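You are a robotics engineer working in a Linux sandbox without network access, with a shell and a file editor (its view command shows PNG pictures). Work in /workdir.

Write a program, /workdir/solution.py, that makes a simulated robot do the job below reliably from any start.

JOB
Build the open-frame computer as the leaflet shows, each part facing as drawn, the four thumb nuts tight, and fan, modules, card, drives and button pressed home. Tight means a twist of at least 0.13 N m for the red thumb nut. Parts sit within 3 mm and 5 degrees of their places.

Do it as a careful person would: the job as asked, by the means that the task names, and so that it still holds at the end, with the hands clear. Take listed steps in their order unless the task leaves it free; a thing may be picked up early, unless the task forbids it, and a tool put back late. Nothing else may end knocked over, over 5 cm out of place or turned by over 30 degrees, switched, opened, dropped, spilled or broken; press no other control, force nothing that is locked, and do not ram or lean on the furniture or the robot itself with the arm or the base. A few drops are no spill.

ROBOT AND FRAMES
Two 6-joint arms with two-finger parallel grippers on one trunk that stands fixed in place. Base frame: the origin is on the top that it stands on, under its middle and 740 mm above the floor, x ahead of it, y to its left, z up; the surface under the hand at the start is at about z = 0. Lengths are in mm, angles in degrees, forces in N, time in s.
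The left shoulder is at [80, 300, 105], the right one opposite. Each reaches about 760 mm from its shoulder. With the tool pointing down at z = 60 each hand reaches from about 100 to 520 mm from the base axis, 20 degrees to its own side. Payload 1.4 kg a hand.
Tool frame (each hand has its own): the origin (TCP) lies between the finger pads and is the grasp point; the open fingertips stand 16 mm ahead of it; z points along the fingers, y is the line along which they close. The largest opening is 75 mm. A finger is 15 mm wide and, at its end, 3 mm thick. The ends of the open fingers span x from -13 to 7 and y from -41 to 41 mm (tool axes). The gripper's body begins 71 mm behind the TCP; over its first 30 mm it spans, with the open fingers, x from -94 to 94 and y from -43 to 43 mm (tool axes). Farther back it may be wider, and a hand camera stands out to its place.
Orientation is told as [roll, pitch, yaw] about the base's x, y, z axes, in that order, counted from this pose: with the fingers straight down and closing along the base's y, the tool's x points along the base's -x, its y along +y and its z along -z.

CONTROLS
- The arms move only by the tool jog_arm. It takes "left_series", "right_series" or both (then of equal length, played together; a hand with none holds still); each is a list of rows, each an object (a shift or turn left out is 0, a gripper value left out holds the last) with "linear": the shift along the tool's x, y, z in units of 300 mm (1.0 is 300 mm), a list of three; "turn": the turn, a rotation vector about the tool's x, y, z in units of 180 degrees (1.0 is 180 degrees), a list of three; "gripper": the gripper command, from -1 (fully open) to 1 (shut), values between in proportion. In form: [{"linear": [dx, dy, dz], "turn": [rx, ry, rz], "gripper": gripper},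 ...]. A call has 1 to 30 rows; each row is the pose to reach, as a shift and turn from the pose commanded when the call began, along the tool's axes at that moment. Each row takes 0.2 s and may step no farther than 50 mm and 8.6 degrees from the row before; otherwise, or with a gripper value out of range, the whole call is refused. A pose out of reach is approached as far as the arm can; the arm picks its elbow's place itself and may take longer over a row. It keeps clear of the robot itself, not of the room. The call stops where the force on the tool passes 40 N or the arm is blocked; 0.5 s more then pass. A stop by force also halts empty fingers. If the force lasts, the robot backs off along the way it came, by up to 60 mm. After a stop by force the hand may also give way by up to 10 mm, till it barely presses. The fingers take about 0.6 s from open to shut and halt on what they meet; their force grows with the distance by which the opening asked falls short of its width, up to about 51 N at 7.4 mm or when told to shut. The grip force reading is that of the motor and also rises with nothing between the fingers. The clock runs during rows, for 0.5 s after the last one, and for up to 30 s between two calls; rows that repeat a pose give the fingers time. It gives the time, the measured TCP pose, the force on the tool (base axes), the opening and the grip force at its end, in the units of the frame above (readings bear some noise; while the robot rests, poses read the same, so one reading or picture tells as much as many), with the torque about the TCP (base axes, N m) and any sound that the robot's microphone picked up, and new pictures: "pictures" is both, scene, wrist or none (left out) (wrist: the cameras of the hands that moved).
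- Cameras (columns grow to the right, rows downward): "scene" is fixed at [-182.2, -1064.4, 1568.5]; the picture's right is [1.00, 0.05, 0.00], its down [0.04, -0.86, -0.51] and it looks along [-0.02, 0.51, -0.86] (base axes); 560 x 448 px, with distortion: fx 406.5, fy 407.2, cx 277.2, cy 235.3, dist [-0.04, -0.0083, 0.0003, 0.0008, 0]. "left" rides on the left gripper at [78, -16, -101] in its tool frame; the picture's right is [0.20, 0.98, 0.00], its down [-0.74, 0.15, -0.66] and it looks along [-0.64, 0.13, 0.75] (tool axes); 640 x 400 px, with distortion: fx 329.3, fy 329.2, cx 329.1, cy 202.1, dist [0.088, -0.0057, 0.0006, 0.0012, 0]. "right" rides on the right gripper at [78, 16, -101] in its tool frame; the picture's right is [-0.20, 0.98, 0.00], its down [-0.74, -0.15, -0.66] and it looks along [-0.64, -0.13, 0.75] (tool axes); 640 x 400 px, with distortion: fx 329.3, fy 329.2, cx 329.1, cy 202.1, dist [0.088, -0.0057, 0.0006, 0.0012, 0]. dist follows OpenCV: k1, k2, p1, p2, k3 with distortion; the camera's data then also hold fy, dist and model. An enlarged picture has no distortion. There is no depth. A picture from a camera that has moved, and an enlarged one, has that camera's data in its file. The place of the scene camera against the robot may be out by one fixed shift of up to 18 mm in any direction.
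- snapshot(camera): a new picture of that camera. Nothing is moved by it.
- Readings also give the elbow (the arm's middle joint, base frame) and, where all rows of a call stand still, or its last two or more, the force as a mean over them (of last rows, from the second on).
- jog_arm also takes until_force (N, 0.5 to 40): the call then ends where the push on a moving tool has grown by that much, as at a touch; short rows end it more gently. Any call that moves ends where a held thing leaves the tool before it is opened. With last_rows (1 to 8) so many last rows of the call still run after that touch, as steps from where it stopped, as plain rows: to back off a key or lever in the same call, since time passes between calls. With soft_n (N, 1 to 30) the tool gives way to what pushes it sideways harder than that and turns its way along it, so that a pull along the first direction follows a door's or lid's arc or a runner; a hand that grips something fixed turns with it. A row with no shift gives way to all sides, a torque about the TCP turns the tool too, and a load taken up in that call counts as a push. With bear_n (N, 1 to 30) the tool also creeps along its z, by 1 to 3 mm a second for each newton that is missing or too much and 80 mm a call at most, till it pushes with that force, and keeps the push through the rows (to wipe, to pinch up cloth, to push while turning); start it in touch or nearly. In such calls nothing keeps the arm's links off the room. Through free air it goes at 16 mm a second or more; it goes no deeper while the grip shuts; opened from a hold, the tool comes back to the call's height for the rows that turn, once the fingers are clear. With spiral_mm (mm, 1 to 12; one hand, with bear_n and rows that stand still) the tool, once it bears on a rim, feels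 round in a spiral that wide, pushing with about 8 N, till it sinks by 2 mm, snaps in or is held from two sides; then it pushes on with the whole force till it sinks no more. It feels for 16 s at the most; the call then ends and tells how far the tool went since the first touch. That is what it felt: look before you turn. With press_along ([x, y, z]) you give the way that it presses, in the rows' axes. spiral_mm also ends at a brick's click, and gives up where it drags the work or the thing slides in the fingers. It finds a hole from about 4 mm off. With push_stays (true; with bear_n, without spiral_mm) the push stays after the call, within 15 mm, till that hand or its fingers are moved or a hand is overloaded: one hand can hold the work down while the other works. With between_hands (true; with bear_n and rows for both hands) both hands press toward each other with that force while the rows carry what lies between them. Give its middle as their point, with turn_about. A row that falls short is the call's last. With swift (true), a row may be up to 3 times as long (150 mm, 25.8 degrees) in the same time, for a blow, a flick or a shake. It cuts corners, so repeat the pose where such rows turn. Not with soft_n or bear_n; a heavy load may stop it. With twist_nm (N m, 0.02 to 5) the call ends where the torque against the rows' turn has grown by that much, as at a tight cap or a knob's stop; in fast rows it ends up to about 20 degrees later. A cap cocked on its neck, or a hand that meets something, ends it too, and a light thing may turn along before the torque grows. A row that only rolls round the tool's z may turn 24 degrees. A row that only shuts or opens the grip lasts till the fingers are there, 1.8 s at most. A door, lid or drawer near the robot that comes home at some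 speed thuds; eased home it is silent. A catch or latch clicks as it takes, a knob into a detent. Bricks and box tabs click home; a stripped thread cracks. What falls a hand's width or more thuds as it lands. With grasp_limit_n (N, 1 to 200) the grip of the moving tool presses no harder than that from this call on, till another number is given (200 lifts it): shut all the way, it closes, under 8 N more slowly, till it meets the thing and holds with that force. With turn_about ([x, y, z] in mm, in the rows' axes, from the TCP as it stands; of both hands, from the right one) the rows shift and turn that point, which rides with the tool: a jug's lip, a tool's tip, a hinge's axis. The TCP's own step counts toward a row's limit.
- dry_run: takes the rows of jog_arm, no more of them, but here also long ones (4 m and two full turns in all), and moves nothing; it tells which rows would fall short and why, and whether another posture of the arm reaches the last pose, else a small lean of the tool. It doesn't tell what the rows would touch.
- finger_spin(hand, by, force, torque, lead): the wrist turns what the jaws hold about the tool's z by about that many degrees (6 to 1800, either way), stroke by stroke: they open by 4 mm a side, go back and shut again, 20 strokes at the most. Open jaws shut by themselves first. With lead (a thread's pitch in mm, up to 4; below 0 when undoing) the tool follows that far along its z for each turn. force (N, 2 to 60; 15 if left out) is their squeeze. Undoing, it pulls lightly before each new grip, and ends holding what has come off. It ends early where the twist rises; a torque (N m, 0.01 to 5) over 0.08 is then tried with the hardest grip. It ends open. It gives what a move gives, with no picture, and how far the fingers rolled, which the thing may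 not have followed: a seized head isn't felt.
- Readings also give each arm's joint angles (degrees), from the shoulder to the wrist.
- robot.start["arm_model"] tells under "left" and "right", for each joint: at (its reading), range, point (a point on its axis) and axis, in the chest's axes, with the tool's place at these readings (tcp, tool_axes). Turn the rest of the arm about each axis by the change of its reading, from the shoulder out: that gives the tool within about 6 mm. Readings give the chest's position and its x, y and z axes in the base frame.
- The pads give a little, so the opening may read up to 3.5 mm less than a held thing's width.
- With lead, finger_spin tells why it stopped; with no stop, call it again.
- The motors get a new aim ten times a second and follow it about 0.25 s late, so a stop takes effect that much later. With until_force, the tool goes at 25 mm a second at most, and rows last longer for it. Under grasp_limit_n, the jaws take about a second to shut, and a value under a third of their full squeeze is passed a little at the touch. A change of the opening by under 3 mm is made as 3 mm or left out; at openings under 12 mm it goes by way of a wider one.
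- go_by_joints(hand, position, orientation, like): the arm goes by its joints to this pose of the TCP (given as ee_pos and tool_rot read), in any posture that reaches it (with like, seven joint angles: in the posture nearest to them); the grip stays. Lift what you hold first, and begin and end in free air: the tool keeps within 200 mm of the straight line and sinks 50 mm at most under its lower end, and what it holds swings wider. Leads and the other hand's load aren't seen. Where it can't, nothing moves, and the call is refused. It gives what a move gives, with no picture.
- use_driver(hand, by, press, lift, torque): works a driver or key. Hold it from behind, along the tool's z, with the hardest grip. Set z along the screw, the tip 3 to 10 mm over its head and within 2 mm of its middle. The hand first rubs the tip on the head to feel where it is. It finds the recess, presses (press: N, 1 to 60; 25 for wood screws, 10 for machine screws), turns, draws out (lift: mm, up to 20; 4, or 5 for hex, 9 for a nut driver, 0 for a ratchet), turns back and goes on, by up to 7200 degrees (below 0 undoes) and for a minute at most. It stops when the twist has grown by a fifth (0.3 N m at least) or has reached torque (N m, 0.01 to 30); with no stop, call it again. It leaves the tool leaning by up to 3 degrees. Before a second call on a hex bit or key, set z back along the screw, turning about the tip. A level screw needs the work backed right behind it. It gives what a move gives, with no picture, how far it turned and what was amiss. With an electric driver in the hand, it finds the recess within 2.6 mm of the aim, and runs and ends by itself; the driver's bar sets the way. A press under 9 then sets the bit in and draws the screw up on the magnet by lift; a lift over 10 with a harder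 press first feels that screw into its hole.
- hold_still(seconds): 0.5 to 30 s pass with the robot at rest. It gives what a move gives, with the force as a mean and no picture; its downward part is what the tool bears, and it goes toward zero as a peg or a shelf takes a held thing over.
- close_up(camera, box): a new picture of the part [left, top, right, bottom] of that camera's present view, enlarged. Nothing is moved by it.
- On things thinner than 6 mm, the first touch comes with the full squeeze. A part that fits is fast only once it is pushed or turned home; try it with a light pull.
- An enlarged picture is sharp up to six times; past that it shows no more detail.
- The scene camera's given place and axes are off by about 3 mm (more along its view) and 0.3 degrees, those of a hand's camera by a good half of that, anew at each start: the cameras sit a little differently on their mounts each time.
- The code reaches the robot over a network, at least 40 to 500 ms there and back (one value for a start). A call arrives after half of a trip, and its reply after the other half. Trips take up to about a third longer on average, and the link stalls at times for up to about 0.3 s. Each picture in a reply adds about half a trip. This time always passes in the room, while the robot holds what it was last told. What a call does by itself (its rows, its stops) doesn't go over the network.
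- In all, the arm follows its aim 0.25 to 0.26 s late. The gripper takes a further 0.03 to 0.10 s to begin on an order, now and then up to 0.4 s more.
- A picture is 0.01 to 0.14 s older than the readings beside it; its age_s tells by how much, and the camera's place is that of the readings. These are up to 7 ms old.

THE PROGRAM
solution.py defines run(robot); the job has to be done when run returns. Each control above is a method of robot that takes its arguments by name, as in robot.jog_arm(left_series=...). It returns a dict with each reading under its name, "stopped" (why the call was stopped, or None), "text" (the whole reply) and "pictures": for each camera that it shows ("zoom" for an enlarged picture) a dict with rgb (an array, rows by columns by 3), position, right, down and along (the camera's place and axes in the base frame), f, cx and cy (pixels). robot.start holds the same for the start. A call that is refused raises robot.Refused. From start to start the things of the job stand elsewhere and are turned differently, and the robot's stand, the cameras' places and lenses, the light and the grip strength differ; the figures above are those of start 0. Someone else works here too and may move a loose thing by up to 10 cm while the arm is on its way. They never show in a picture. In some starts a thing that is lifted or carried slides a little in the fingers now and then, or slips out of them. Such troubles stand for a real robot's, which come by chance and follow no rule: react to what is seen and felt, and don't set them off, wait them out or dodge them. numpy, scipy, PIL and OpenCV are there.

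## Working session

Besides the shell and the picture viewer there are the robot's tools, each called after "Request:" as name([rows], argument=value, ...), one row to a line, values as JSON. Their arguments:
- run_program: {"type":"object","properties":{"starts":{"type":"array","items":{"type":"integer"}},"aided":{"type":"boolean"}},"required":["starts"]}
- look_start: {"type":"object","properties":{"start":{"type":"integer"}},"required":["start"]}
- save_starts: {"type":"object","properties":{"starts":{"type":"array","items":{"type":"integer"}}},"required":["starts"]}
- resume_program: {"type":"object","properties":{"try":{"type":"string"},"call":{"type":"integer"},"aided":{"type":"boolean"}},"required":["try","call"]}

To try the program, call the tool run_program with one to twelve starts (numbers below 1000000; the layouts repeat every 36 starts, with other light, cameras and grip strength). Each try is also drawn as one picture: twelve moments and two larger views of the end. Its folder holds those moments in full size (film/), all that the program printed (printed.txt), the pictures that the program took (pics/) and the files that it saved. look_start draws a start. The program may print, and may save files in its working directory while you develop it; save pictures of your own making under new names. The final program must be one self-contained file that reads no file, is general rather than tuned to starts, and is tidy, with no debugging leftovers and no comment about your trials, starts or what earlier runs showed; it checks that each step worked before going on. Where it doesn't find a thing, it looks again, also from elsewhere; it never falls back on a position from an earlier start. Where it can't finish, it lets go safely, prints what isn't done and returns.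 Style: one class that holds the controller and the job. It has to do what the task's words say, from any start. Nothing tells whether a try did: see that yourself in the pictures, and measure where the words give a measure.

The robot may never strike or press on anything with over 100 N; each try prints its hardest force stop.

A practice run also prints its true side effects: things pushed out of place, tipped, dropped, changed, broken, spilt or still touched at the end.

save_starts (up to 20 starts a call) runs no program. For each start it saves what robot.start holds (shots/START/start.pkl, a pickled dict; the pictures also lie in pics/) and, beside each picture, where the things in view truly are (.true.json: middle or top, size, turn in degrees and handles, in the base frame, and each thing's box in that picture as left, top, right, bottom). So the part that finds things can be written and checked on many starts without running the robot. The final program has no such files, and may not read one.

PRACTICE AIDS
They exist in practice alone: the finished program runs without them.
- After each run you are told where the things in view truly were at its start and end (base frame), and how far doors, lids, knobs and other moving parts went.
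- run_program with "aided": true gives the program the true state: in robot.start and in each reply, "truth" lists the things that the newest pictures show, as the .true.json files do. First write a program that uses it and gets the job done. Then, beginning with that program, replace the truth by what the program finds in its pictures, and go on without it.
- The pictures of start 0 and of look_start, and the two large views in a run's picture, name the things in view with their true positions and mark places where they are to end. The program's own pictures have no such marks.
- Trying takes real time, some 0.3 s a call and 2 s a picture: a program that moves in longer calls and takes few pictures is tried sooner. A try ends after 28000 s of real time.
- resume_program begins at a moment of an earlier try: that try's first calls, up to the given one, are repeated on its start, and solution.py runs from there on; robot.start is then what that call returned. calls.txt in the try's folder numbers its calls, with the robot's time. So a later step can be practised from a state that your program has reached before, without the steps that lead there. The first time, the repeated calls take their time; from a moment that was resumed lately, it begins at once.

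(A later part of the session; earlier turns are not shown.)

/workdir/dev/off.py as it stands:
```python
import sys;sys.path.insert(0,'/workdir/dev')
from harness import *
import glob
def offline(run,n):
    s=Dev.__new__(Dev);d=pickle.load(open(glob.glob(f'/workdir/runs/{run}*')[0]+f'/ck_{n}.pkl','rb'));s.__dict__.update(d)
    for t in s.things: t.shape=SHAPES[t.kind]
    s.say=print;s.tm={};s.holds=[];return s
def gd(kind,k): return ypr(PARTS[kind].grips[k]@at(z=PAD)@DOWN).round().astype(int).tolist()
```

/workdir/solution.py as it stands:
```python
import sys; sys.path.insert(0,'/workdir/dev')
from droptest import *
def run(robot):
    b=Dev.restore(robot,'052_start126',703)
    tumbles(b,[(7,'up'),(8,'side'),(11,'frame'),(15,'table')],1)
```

```bash
cd /workdir; ls; wc -l src/*.py; cat /tmp/t9.py
```

```text
cal.py
cal2.py
cal2_models.py
ck.py
cl.py
colours.py
det0.py
det1.py
dev
ed.py
feas.py
final.py
fr.py
hang.py
ho.py
jl.py
k0.py
keepfit.py
keepfit2.py
lagfit.py
last.sh
lastpics.py
lay.py
mk.sh
mont.py
near.py
pics
rect.py
rng.py
runs
sc.py
scale.py
scores.py
see.py
shots
show.py
solution.py
src
stands.py
start0
summ.py
tab.py
unreach.py
wrap.py
   176 src/a_geom.py
   212 src/b_shapes.py
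   183 src/c_vision.py
   159 src/c_wspot.py
   137 src/d_parts.py
   550 src/e_ctrl.py
   314 src/f_find.py
   153 src/g_plan.py
   328 src/h_hand.py
    81 src/i_nuts.py
   104 src/j_job.py
     2 src/z_dev.py
  2399 total
import sys,warnings;sys.path.insert(0,'/workdir/dev');warnings.simplefilter('ignore')
from off import *
s=offline('057_start126',1042);D=pickle.load(open('runs/057_start126/log.pkl','rb'))
C={c['n']:c for c in D['calls']};arm=s.arms[0];Q=[]
for n in(1053,1051):
    for ar,a in zip(s.arms,C[n]['arms']): ar.read,ar.cmd,ar.width=a['read'],a['cmd'],a['w']
    Q.append(s.joints(arm))
room=s.obstacles(arm);print(s.clearance(arm,np.linspace(Q[1],Q[0],12),arm.width,room))
for _ in range(4):
    p=s.route(arm,Q[0],arm.width,False);K=[Q[1]]+p
    print(len(p),[s.clearance(arm,np.linspace(a,b,8),arm.width,room).round().tolist() for a,b in zip(K,K[1:])])
```

```bash
cd /workdir; cp dev/fallback_053.py solution.py; cat src/e_ctrl.py
```

```text
OFFSET, GIVE, SAG, BASE, TOOL, DRIFT = (slice(k, k + 6) for k in range(0, 36, 6))
DRIFT_COV = spread(.45, .13)
ARM_COV = block_diag(np.diag(np.r_[1.5, 2, 2.5, 3, 2.5, 4, .06, .03, .03, .05, .04, .04, .01, .3, .5, .8, .5, 1] ** 2),
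                     spread([8, 6, 4], [.6, 1, .4]), spread(.8, .3), DRIFT_COV)
LEEWAY = 8.
TILT = dict(module=(3, .3), card=(.3, 2), drive=(.3, 1))


class Builder:
    """The controller and the job."""

    def __init__(self, robot):
        self.robot, self.reply = robot, robot.start
        self.rng = np.random.default_rng(0)
        self.cov, self.paper = np.zeros((0, 0)), np.zeros(CHART.shape[:2])
        self.things, self.current, self.holds, self.snapped, self.last_seen = [], None, [], False, None
        self.hints, self.leeway, self.handled = [], LEEWAY, False
        self.arms = [self.make_arm('left', 1), self.make_arm('right', -1)]

    # ------------------------------------------------------------ readings and estimates

    def make_arm(self, name, side):
        arm = Record(name=name, side=side, home=at(60, 300 * side, 105), errors=np.zeros(36), woods=[],
                     held=None, grip=None, parked=False, synced=False, width=OPEN)
        arm.errors[GIVE] = [-.38, -.07, -.06, -.13, -.15, -.16]
        arm.states = self.add_states(ARM_COV)
        arm.drift = slice(arm.states.stop - 6, arm.states.stop)
        reading = self.reading(arm)
        arm.read = arm.cmd = posture(arm.home, reading)
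        arm.lens = self.reply['pictures'][name]
        arm.mount = arm.told_mount = inv(reading) @ camera_pose(arm.lens)
        return arm

    def add_states(self, cov):
        n = len(self.cov)
        self.cov = np.pad(self.cov, (0, len(cov)))
        self.cov[n:, n:] = cov
        return slice(n, n + len(cov))

    def add_thing(self, kind, T, cov):
        thing = Record(kind=kind, shape=SHAPES[kind], T=T, holder=None, placed=kind == 'frame',
                       origin=T, stand=None, shunned=0., merit=0., states=self.add_states(cov))
        self.things.append(thing)
        return thing

    def restart(self, thing, T, cov, holder=None):
        """Gives a thing a new pose, in the room or in a hand, and forgets what was known of it."""
        self.cov[thing.states] = self.cov[:, thing.states] = 0
        self.cov[thing.states, thing.states] = cov
        thing.T, thing.holder = T, holder

    def forget(self, thing):
        """Gives up the place of a loose thing, and of its twin in the same stand."""
        self.last_seen = self.where(thing)
        self.things = [other for other in self.things if other.kind != thing.kind or other.placed
                       or norm(other.T[:3, 3] - thing.T[:3, 3]) > (1 if PARTS[thing.kind].stands else 60)]

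    def allow_sliding(self):
        """Allows for the frame to have slid a little on the table, with all that is on it."""
        A, frame = np.zeros((len(self.cov), 6)), self.all_of('frame')[0]
        for thing in self.things:
            if thing.placed and thing.holder is None:
                A[thing.states] = adjoint(inv(thing.T) @ frame.T)
        self.cov += A @ spread([.6, .6, 0], [0, 0, .2]) @ A.T

    def all_of(self, kind):
        return [thing for thing in self.things if thing.kind == kind]

    def reading(self, arm):
        return at(*self.reply[arm.name + '_ee_pos'], *self.reply[arm.name + '_tool_rot'][::-1]) @ DOWN

    def call(self, control, **arguments):
        try:
            self.reply = getattr(self.robot, control)(**arguments)
        except self.robot.Refused as refusal:
            for arm in self.arms:
                if arm.name + '_series' in arguments or arguments.get('hand') == arm.name:
                    arm.cmd, arm.synced = arm.read, False
            raise RuntimeError(f'the robot refuses: {refusal}') from None
        self.listen(self.reply)
        for arm in self.arms:
            arm.width = self.reply[arm.name + '_gripper_width']
            self.note_reading(arm, self.reading(arm))
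            if arm.name + '_series' in arguments and (self.reply['stopped'] or 'out of reach' in self.reply['text']):
                arm.cmd, arm.synced = arm.read, False
                self.cov[arm.drift, arm.drift] += 2 * DRIFT_COV
        for arm in self.arms:
            if arm.held is not None and arm.width < .6 * PARTS[arm.held.kind].widths[arm.grip] - 1:
                self.lose(arm)
        return self.reply

    def listen(self, reply):
        """Notes the sounds with which a push fit goes home and comes out again."""
        heard = str(reply.get('heard'))
        self.snapped = (self.snapped or 'snap' in heard) and 'pop' not in heard
        return reply

    def lose(self, arm):
        thing, arm.held = arm.held, None
        self.restart(thing, self.where(thing), spread(2, 2))
        if not thing.placed:
            self.forget(thing)
        raise RuntimeError('it slipped out of the fingers')

    def note_reading(self, arm, reading):
        """The part of an arm's error that no parameter explains is forgotten as the arm moves on."""
        read = posture(arm.home, reading)
        keep = np.exp(-np.abs(read - arm.read).sum() / 40)
        self.cov[arm.drift] *= keep
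        self.cov[:, arm.drift] *= keep
        self.cov[arm.drift, arm.drift] += (1 - keep ** 2) * DRIFT_COV
        arm.errors[DRIFT] *= keep
        arm.read = read

    def lever(self, arm, q):
        """How hard the hand's weight pulls on each joint."""
        frames = chain(arm.home, q)
        return jacobian(frames, pose(p=apply(frames[6], (-35, 0, -110))))[2] / DEG / 300

    def joints(self, arm):
        x = arm.errors
        return arm.read + x[OFFSET] + x[GIVE] * (arm.cmd - arm.read) + x[SAG] * self.lever(arm, arm.read)

    def frames(self, arm, q):
        frames = chain(nudge(arm.home, arm.errors[BASE]), q)
        frames[..., 6, :, :] = frames[..., 6, :, :] @ nudge(EYE, arm.errors[TOOL] + arm.errors[DRIFT])
        return frames

    def tool(self, arm):
        return self.frames(arm, self.joints(arm))[6]

    def solve(self, arm, tool):
        return posture(nudge(arm.home, arm.errors[BASE]), tool @ inv(nudge(EYE, arm.errors[TOOL] + arm.errors[DRIFT])))

    def where(self, thing):
        return thing.T if thing.holder is None else self.tool(thing.holder) @ thing.T

    def sensitivity(self, arm, T):
        """How a frame that rides on the arm's tool depends on all the states."""
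        H = np.zeros((6, len(self.cov)))
        if arm is not None:
            frames = self.frames(arm, self.joints(arm))
            J, tool = jacobian(frames, T), adjoint(inv(T) @ frames[6])
            H[:, arm.states] = np.c_[J, J * (arm.cmd - arm.read), J * self.lever(arm, arm.read),
                                     adjoint(inv(T) @ arm.home), tool, tool]
        return H

    def correct(self, H, info, pull):
        """The Kalman update for a measurement given by its information matrix and vector."""
        gain = self.cov @ H.T @ inv(np.eye(len(H)) + info @ H @ self.cov @ H.T)
        change = gain @ pull
        self.cov -= gain @ info @ H @ self.cov
        self.cov = (self.cov + self.cov.T) / 2
        for arm in self.arms:
            arm.errors += change[arm.states]
        for thing in self.things:
            thing.T = nudge(thing.T, change[thing.states])

    # ------------------------------------------------------------ looking

    def take(self, arm, point=None, size=60.):
        """A picture from the arm's camera; with a point, an enlarged one that is so many mm wide there."""
        if point is None:
            picture = self.listen(self.robot.snapshot(camera=arm.name))['pictures'][arm.name]
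        else:
            wide, X = arm.lens, apply(inv(self.camera(arm)), point)
            whole = np.array(wide['rgb'].shape[1::-1])
            half = whole / 2 * np.clip(wide['f'] * size / max(X[2], 1) / whole[0], 1 / 6, 1)
            slope = X[:2] / max(X[2], 1)
            middle = np.clip(wide['f'] * slope * (1 + wide['dist'][0] * slope @ slope) + [wide['cx'], wide['cy']],
                             half, whole - half)
            corners = np.r_[middle - half, middle + half].tolist()
            picture = self.listen(self.robot.close_up(camera=arm.name, box=corners))['pictures']['zoom']
        self.note_reading(arm, camera_pose(picture) @ inv(arm.told_mount))
        view = make_view(picture)
        view.arm, view.read, view.cmd, view.up = arm, arm.read, arm.cmd, self.camera(arm)[2, :3]
        view.grippers = [gripper_shape(each.width) for each in self.arms]
        return view

    def scene(self, view, without=None):
        """All that is known, in the frame of the view's camera."""
        seen = inv(self.camera(view.arm))
        return ([(gripper, seen @ self.tool(arm)) for gripper, arm in zip(view.grippers, self.arms)]
                + [(thing.shape, seen @ self.where(thing)) for thing in self.things if thing is not without])

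    def camera(self, arm):
        return self.tool(arm) @ arm.mount

    def expect(self, arm, thing):
        """Where the arm's camera should see a thing, and how that depends on all the states."""
        W = self.where(thing)
        H = self.sensitivity(thing.holder, W) - self.sensitivity(arm, W)
        H[:, thing.states] += np.eye(6)
        return inv(self.camera(arm)) @ W, H

    def upset(self, thing=None, arm=None):
        """The covariance, over all states, of a sudden shift of a thing and of a fault in what is known of an arm."""
        cov = np.zeros(self.cov.shape)
        if thing is not None and thing.holder is None:
            cov[thing.states, thing.states] = spread([3, 3, 2], [3, 3, 5]) * min(1, 60 / thing.shape.radius)
        elif thing is not None:
            A = adjoint(inv(thing.T) @ at(z=PAD))
            cov[thing.states, thing.states] = A @ spread([3, .3, 3], [1, 6, 1.5]) @ A.T
        if arm is not None:
            cov[arm.states, arm.states] = .08 * ARM_COV
        return cov

    def learn(self, view, thing, found):
        """Updates all states with a fit."""
        prior, H = self.expect(view.arm, thing)
        eye = apply(inv(found.M), (0, 0, 0))
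        ray = np.r_[eye * (norm(eye) * .2 / view.f + .25) / thing.shape.radius, 0, 0, 0]
        soften = inv(np.eye(6) + found.info @ (spread(.1, 7 / thing.shape.radius) + np.outer(ray, ray)))
        self.correct(H, soften @ found.info, soften @ (found.pull + found.info @ between(prior, found.M)))

    def measure(self, view, thing, upsets=()):
        """Fits a thing to a view, and learns from it if the fit is good. Returns the fit, or None if too little shows.
        upsets: covariances to allow for in turn, each with the score under which it is tried and the one to reach."""
        (prior, H), others = self.expect(view.arm, thing), self.scene(view, thing)
        cov, allowed = H @ self.cov @ H.T + spread(.2, .1), 0
        found = fit(view, thing.shape, prior, cov, others, self.rng)
        if found is None or found.count < 20:
            return None
        for upset, poor, ample in upsets:
            score = found.score * found.good
            other = fit(view, thing.shape, prior, cov + H @ upset @ H.T, others, self.rng) if score < poor else None
            if other and other.good and other.score > max(score + .08, ample) and other.count > .7 * found.count:
                found, allowed = other, upset
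        if found.good:
            self.cov += allowed
            self.learn(view, thing, found)
        return found

    def look(self, arm, things, point=None, size=60., subject=None):
        """Measures things in a new picture and returns the kinds that are clearly made out. The subject may have
        shifted. In a wide picture the first large thing also puts the arm's calibration to the test."""
        view, seen, untested = self.take(arm, point, size), set(), point is None
        for thing in things:
            upsets = [(self.upset(None, arm), .65, .4)] if untested and thing.holder is None else []
            if thing is subject and thing.holder is self.partner(arm):
                upset = self.upset(thing) + self.upset(None, thing.holder) / 4
                upsets = [(upset, .45, .55)] if PARTS[thing.kind].round else [(upset, .55, .45), (9 * upset, .45, .55)]
            elif thing is subject:
                upsets = [(self.upset(thing), .65, .4), (9 * self.upset(thing), .45, .55)]
            found = self.measure(view, thing, upsets)
            untested &= found is None or found.count < 100
            if found is not None and found.good and found.score > .43:
                seen.add(thing.kind)
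        return seen

    def calibrate_mount(self, arm):
        """Finds where the camera sits from the outline of the open fingers."""
        view = self.take(arm, apply(self.tool(arm), (0, 0, -4)), 115)
        found = fit(view, gripper_shape(arm.width, 1.), inv(arm.mount), spread(2, .1), [], self.rng)
        if found is not None and found.score > .4:
            arm.mount = inv(found.M)
        return found is not None and found.score > .4

    # ------------------------------------------------------------ room to move

    def slack(self, arm, q):
        """Degrees left to the nearest joint limit."""
        both = np.stack([q, q - arm.errors[OFFSET]])
        return np.nan_to_num(np.minimum(both - LOW, HIGH - both).min((0, -1)), nan=-99)

    def balls(self, arm, q, width, load=None):
        """Balls that fill the arm, its hand and a load (shape, pose in the hand) for each posture, their radii, and
        the gap that they leave to the robot itself."""
        q = np.reshape(q, (-1, 6))
        load = np.zeros((0, 4)) if load is None else np.insert(apply(load[1], load[0].hull), 3, 0, 1)
        hand, frames = np.r_[hand_balls(width, arm.side), load], self.frames(arm, q)
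        links = np.stack([(frames[:, link] @ np.r_[p, 1.])[:, :3] for link, p, _ in ARM_BALLS], 1)
        centres = np.concatenate([links, apply(frames[:, 6], hand[:, :3])], 1)
        radii = np.r_[[r for _, _, r in ARM_BALLS], hand[:, 3]]
        guarded = np.r_[guarded_balls(width, arm.side), load + [0, 0, 0, 8]]
        return centres, radii, own_gap(arm.side, q - arm.errors[OFFSET], guarded) - self.leeway

    def obstacles(self, arm, moved=(), other=None, parked=False):
        """Boxes round all that the arm must not touch. moved: pairs of a thing and another pose for it, or None;
        other: another posture and opening for the other arm."""
        poses = [[at(z=-50), at(-12, 0, 20), at(-12, 0, 50), at(-12, 0, 450)]]
        halves = [[(2000, 2000, 50), (52, 52, 20), (46, 46, 50), (30, 30, 400)]]
        for each in self.arms:
            poses.append([each.home @ at(z=-70), each.home @ at(z=-100)])
            halves.append([(38, 38, 35), (38, 102, 12)])
        for thing in self.things:
            T = next((T for one, T in moved if one is thing), None if thing.holder is arm else self.where(thing))
            if T is not None:
                poses.append(T @ thing.shape.box_poses)
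< truncated lines 290-295 >
...ecord(turns=back[:, :3, :3].transpose(0, 2, 1), shifts=back[:, :3, 3], halves=np.concatenate(halves),
                      centres=centres[0], radii=radii)

    def partner(self, arm):
        return self.arms[arm is self.arms[0]]

    def clearance(self, arm, q, width, room, load=None, wary=False):
        """The narrowest gap between the arm and the obstacles, up to 30 mm, for each posture. If wary, the thick
        parts of the arm count as thicker still."""
        centres, radii, own = self.balls(arm, q, width, load)
        radii, n = radii + wary * np.clip(.5 * radii - .7, 0, 8), len(ARM_BALLS)
        return np.minimum(2 * own, [min(gap(room, points[2:n], radii[2:n]), gap(room, points[n:], radii[n:]))
                                    for points in centres])

    def load(self, arm):
        return None if arm.held is None else (arm.held.shape, arm.held.T)

    def route(self, arm, goal, width, roundabout):
        """Postures that lead to the goal with room to spare, or None."""
        start, room, load = self.joints(arm), self.obstacles(arm), self.load(arm)
        ends = self.frames(arm, np.array([start, goal]))[:, None, 5:, :3, 3]
        tight = self.clearance(arm, [start, goal], width, room, load)

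        def free(a, b, margin):
            q = np.linspace(a, b, int(np.abs((b - a) * [8, 8, 6, 4.5, 3.5, 2]).sum() / 14) + 2)
            away = (norm(self.frames(arm, q)[:, 5:, :3, 3] - ends) * [.8, 1]).max(2).T
            need = np.minimum((np.minimum(tight * .7, tight - 1.5) + .25 * away).min(1), margin)
            order = self.rng.permutation(len(q))
            return all((self.clearance(arm, q[k], width, room, load) >= need[k]).all()
                       for k in np.array_split(order, len(q) // 6 + 1))

        def raised(q):
            T = self.frames(arm, q)[6]
            lifted = self.solve(arm, at(z=self.rng.uniform(20, 110)) @ T)
            if self.rng.random() < .5 or self.slack(arm, lifted) < 2:
                upward = self.rng.uniform([-8, -35, -20, -30, -8, -15], [8, 0, 25, 10, 8, 15])
                lifted = q + upward * self.rng.uniform(.2, 1.3)
            return np.clip(lifted, LOW + 8, HIGH - 8)

        for margin in (22, 14, 8) if tight[1] > -2 else ():
            if not roundabout and free(start, goal, margin):
                return [goal]
            trees = [[[start]], [[goal]]]
            for attempt in range(70):
                grow, far = trees[attempt % 2], trees[1 - attempt % 2]
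                branch = grow[self.rng.integers(len(grow)) if attempt > 12 else 0]
                q = raised(branch[-1] + (far[0][0] - branch[-1]) * self.rng.choice([0, 0, .5 * self.rng.random()]))
                if free(branch[-1], q, margin):
                    grow.append(branch + [q])
                    for twig in sorted(far, key=lambda twig: norm(twig[-1] - q))[:3]:
                        if free(q, twig[-1], margin):
                            path = grow[-1] + twig[::-1]
                            return (path[::-1] if attempt % 2 else path)[1:]
        return None

    # ------------------------------------------------------------ moving

    def series(self, arm, commands):
        """The rows for joint commands; a turn runs on past half a circle."""
        steps = [between(chain(arm.home, arm.cmd)[6], T) for T in chain(arm.home, commands)[:, 6]]
        for before, step in zip(steps, steps[1:]):
            if norm(step[3:] - before[3:]) > np.pi:
                step[3:] *= 1 - 2 * np.pi / norm(step[3:])
        rows = [dict(linear=(step[:3] / 300).tolist(), turn=(step[3:] / np.pi).tolist()) for step in steps]
        return {arm.name + '_series': rows}

    def permits(self, arm, postures):
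        """Whether the robot, which keeps well clear of itself, would let the arm go through these postures."""
        knots = [self.joints(arm), *postures]
        path = np.concatenate([np.linspace(a, b, 30 // len(postures) + 1)[1:] for a, b in zip(knots, knots[1:])])
        series = self.series(arm, [self.command(arm, q, 0) for q in path])
        try:
            return 'would meet' not in self.robot.dry_run(**series)['text']
        except self.robot.Refused:
            return True

    def drive(self, arm, commands, **options):
        """Sends joint commands as rows. Returns whether all of them ran."""
        need(np.isfinite(commands).all(), 'the move is out of reach')
        arm.parked, dense, last = False, [], arm.cmd
        for q in commands:
            step = between(*chain(arm.home, [last, q])[:, 6])
            rows = max(norm(step[:3]) / 45, norm(step[3:]) / DEG / 7.5) / (3 if options.get('swift') else 1)
            dense += list(np.linspace(last, q, int(rows) + 2)[1:])
            last = q
        for k in range(0, len(dense), 30):
            series, arm.cmd = self.series(arm, dense[k:k + 30]), dense[k:k + 30][-1]
            self.call('jog_arm', **series, **options)
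            if arm.cmd is arm.read:
                return False
        return True

    def go_to(self, arm, command):
        """Lets the robot take the arm to a posture, without regard to the room."""
        T = chain(arm.home, command)[6]
        angles = Rotation.from_matrix((T @ DOWN)[:3, :3]).as_euler('xyz', degrees=True)
        arm.cmd = command
        self.call('go_by_joints', hand=arm.name, position=T[:3, 3].tolist(), orientation=angles.tolist())
        arm.synced = True

    def sync(self, arm):
        """Makes the commanded pose known again; if the robot refuses, the shoulder is raised a little first."""
        for attempt in range(4):
            try:
                return self.go_to(arm, np.clip(arm.cmd, LOW + attempt, HIGH - attempt))
            except RuntimeError:
                need(attempt < 3, 'the arm is stuck')
                self.drive(arm, [np.clip(arm.cmd - [0, 3, 0, 1, 0, 0], LOW, HIGH)])
                arm.cmd = arm.read

    def set_fingers(self, arm, width, **options):
        value = float(np.clip(1 - 2 * width / OPEN, -1, 1))
        self.call('jog_arm', **{arm.name + '_series': [dict(gripper=value)]}, **options)

    def friction(self, arm, q):
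        """How far the command leads each joint when it moves down (first row) and up."""
        return FRICTION + FRICTION_BY_LOAD * np.abs(self.lever(arm, q))

    def burden(self, arm, q):
        """How far the command leads each joint to bear what is held."""
        if arm.held is None:
            return 0
        centre = apply(self.frames(arm, q)[6] @ arm.held.T, arm.held.shape.middle)
        return -PARTS[arm.held.kind].weight * self.thrust(arm, q, centre)

    def thrust(self, arm, q, point, force=(0, 0, -1)):
        """How far the command leads each joint to push with a force at a point of the room."""
        return np.array(force) @ jacobian(self.frames(arm, q), pose(p=point))[:3] / DEG / STIFFNESS

    def command(self, arm, q, direction, extra=0.):
        """The command that drags each joint up (1) or down (-1) to this posture, or lets it rest there (0)."""
        x, friction = arm.errors, self.friction(arm, q)
        lead = friction.mean(0) + direction * (np.ptp(friction, axis=0) / 2 + extra) + self.burden(arm, q)
        return np.clip(q - x[OFFSET] - x[SAG] * self.lever(arm, q) + (1 - x[GIVE]) * lead, LOW, HIGH)

    def follow(self, arm, postures, speed=28., rest=2):
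        """Goes through postures at up to so many mm a row, slowly at both ends."""
        knots = np.array([self.joints(arm)] + list(postures))
        fine = np.concatenate([np.linspace(a, b, 12, endpoint=False) for a, b in zip(knots, knots[1:])] + [knots[-1:]])
        tools = chain(arm.home, fine)[:, 6]
        strides = np.maximum(norm(np.diff(tools[:, :3, 3], axis=0)),
                             3.5 * norm(np.diff(tools[:, :3, :3], axis=0).reshape(-1, 9)) / DEG)
        along, marks = np.r_[0, np.cumsum(strides + 1e-6)], [0.]
        while marks[-1] < along[-1]:
            marks.append(marks[-1] + min(speed, 6 + .7 * marks[-1], 2.5 + .4 * (along[-1] - marks[-1])))
        path = np.stack([np.interp(marks[1:], along, column) for column in fine.T], 1)
        q, direction, commands = knots[0], np.zeros(6), []
        for goal in path:
            going = np.abs(goal - q) > .08
            q, direction = np.where(going, goal, q), np.where(going, np.sign(goal - q), direction)
            commands.append(self.command(arm, q, direction))
        return self.drive(arm, commands + commands[-1:] * rest + [self.command(arm, q, 0)] * (rest > 0))

    def slide(self, arm, goal, speed=8., rest=2):
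        """Takes the tool straight to a pose."""
        T = self.tool(arm)
        step = between(T, goal)
        q = self.solve(arm, np.array([nudge(T, step * u) for u in np.linspace(0, 1, int(norm(step[:3]) / 8) + 2)[1:]]))
        q = q[np.cumprod(self.slack(arm, q) > -3) > 0]
        return len(q) > 0 and self.follow(arm, q, speed, rest)

    def travel(self, arm, goal, width=None, beyond=()):
        """Takes the arm to a posture by a free way, provided that it can go on from there to the postures beyond."""
        self.sync(arm)
        for attempt in range(4):
            path = self.route(arm, goal, max(arm.width, width or 0), attempt > 0)
            if path is None:
                break
            if self.permits(arm, [*path, *beyond]):
                return self.follow(arm, path)
        return False

    def settle(self, arm, T, goal, allowed, dip=False, tries=6):
        """Small moves of the surest joints till the frame T on the tool is at the goal, to within what is allowed
        along and about its axes (mm, degrees); with dip, till a dip would take it there. Returns the moves made."""
        allowed, extra = np.array(allowed) * [1, 1, 1, DEG, DEG, DEG], np.zeros(6)
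        subsets = np.array(list(itertools.product((0, 1), repeat=6)))
        for attempt in range(tries):
            q = self.joints(arm)
            frames = self.frames(arm, q)
            error, J = between(frames[6] @ T, goal) / allowed, jacobian(frames, frames[6] @ T) / allowed[:, None]
            if dip:
                error, J = error - J[:, 1] * error[2] / J[2, 1], J - np.outer(J[:, 1], J[2] / J[2, 1])
            J = J * subsets[:, None]
            moves = np.linalg.solve(J.transpose(0, 2, 1) @ J + .1 * np.eye(6), (error @ J)[..., None])
            costs = (((J @ moves)[..., 0] - error) ** 2).sum(1) + ((J * SCATTER) ** 2).sum((1, 2)) * .4
            if np.abs(error).max() < 1 or costs.argmin() == 0:
                return attempt
            move = moves[costs.argmin(), :, 0]
            direction = np.sign(move) * (np.abs(move) > .02)
            commands = [self.command(arm, q + move, direction, extra)] * 3 + [self.command(arm, q + move, 0)]
            if not self.drive(arm, commands) or norm(self.reply[arm.name + '_force']) > 12:
                break
            extra = np.clip(extra + .5 * direction * (q + move - self.joints(arm)), -.2, .6)
        return tries

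    def dip(self, arm, T, depth):
        """Lowers the frame T on the tool by the shoulder alone, which keeps it from straying."""
        q, shoulder = self.joints(arm), np.eye(6)[1]
        frames = self.frames(arm, q)
        angle = -depth / jacobian(frames, frames[6] @ T)[2, 1]
        steps = np.r_[np.linspace(0, angle, int(abs(depth) / 2.5) + 2), angle]
        return self.drive(arm, [self.command(arm, q + step * shoulder, shoulder * np.sign(angle)) for step in steps])

    def insight(self, arm, tool, thing):
        """The information about a held thing that a close view would give with the arm's tool at this pose."""
        camera, holder = tool @ arm.mount, thing.holder
        M = inv(camera) @ self.where(thing)
        f = np.clip(320 * M[2, 3] / (thing.shape.radius + 15), 330, 1950)
        view = Record(f=f, centre=[320, 200] - f * M[:2, 3] / max(M[2, 3], 1), up=camera[2, :3],
                      valid=np.pad(np.ones((400, 640), bool), 1))
        others = [(gripper_shape(arm.width), tool), (gripper_shape(holder.width), self.tool(holder))]
        others += [(one.shape, one.T) for one in self.things if one.placed]
        e = visible_edges(view, thing.shape, M, [(model, inv(camera) @ T) for model, T in others], 100)
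        return weighted_slopes(view, e, e.weight / 2 * np.clip(norm(e.change) ** 2, .05, 1)) @ e.J

    def vantages(self, arm, point):
        """Random postures in which the camera sees a point beside the fingers, its distances and lines of sight."""
        bearing = np.arctan2(*(point - arm.home[:3, 3])[1::-1]) / DEG
        q = self.rng.uniform([bearing - 60, -50, -40, -70, -60, -100], [bearing + 60, 50, 60, 75, 60, 100], (12000, 6))
        cameras = self.frames(arm, q)[:, 6] @ arm.mount
        distance = norm(point - cameras[:, :3, 3])
        sight = (point - cameras[:, :3, 3]) / distance[:, None]
        x, y, z = np.einsum('ni,nij->jn', sight, cameras[:, :3, :3])
        in_view = (np.abs(x) < .5) & (z > 0) & (y > -.42) & (y < .6 * np.abs(x) - .25)
        usable = in_view & (self.slack(arm, q) > 6) & (sight[:, 2] < -.22)
        return q[usable], distance[usable], sight[usable]

    def watch(self, arm, point, thing, allowed):
        """Puts the arm's camera where it best sees what the other arm holds over a point, if it can."""
        other, room = self.partner(arm), self.obstacles(arm, [(thing, None)])
        q, distance, sight = self.vantages(arm, point)
        tools, first = self.frames(arm, q)[:, 6], point - self.camera(other)[:3, 3]
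        usable = (norm(tools[:, :2, 3] - point[:2]) > 170) & (tools[:, 2, 3] > 70)
        costs = distance / 150 + sight[:, 2] ** 2 + norm(q - self.joints(arm)) / 300
        aslant = 3 * (sight @ first / norm(first)) ** 2 + 2 * (sight[:, :2] @ first[:2] / norm(first[:2])) ** 2
        known, options = self.insight(other, self.tool(other), thing) + inv(spread(3, 3)), []
        for k in sorted(np.flatnonzero(usable), key=lambda k: costs[k] + aslant[k] * (1, .2)[k % 2] + .5 * (1 - k % 2)):
            if len(options) < 36 and self.clearance(arm, q[k], arm.width, room)[0] > 28:
                line = point - sight[k] * np.geomspace(7, distance[k], 50)[:, None]
                hidden = np.clip(3 - gap(room, line, .08 * norm(line - point)), 0, 8)
                doubt = np.sqrt(np.diag(inv(known + self.insight(arm, tools[k], thing))) / np.diag(allowed))
                options.append((costs[k] + aslant[k] / 3 + hidden / 2 + 2 * norm(doubt), k))
        return any(self.travel(arm, q[k]) for _, k in sorted(options)[:2])

    def parking(self, arm):
        return np.array([45. * arm.side, -14, 0, 80, 0, 0])

    def park(self, arm):
        if not arm.parked:
            if not self.travel(arm, self.parking(arm)) and self.tool(arm)[2, 3] > 170:
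                self.go_to(arm, self.parking(arm))
            arm.parked = norm(self.joints(arm) - self.parking(arm)) < 20
        if arm.held is None and arm.width > 3:
            self.set_fingers(arm, 0)
```

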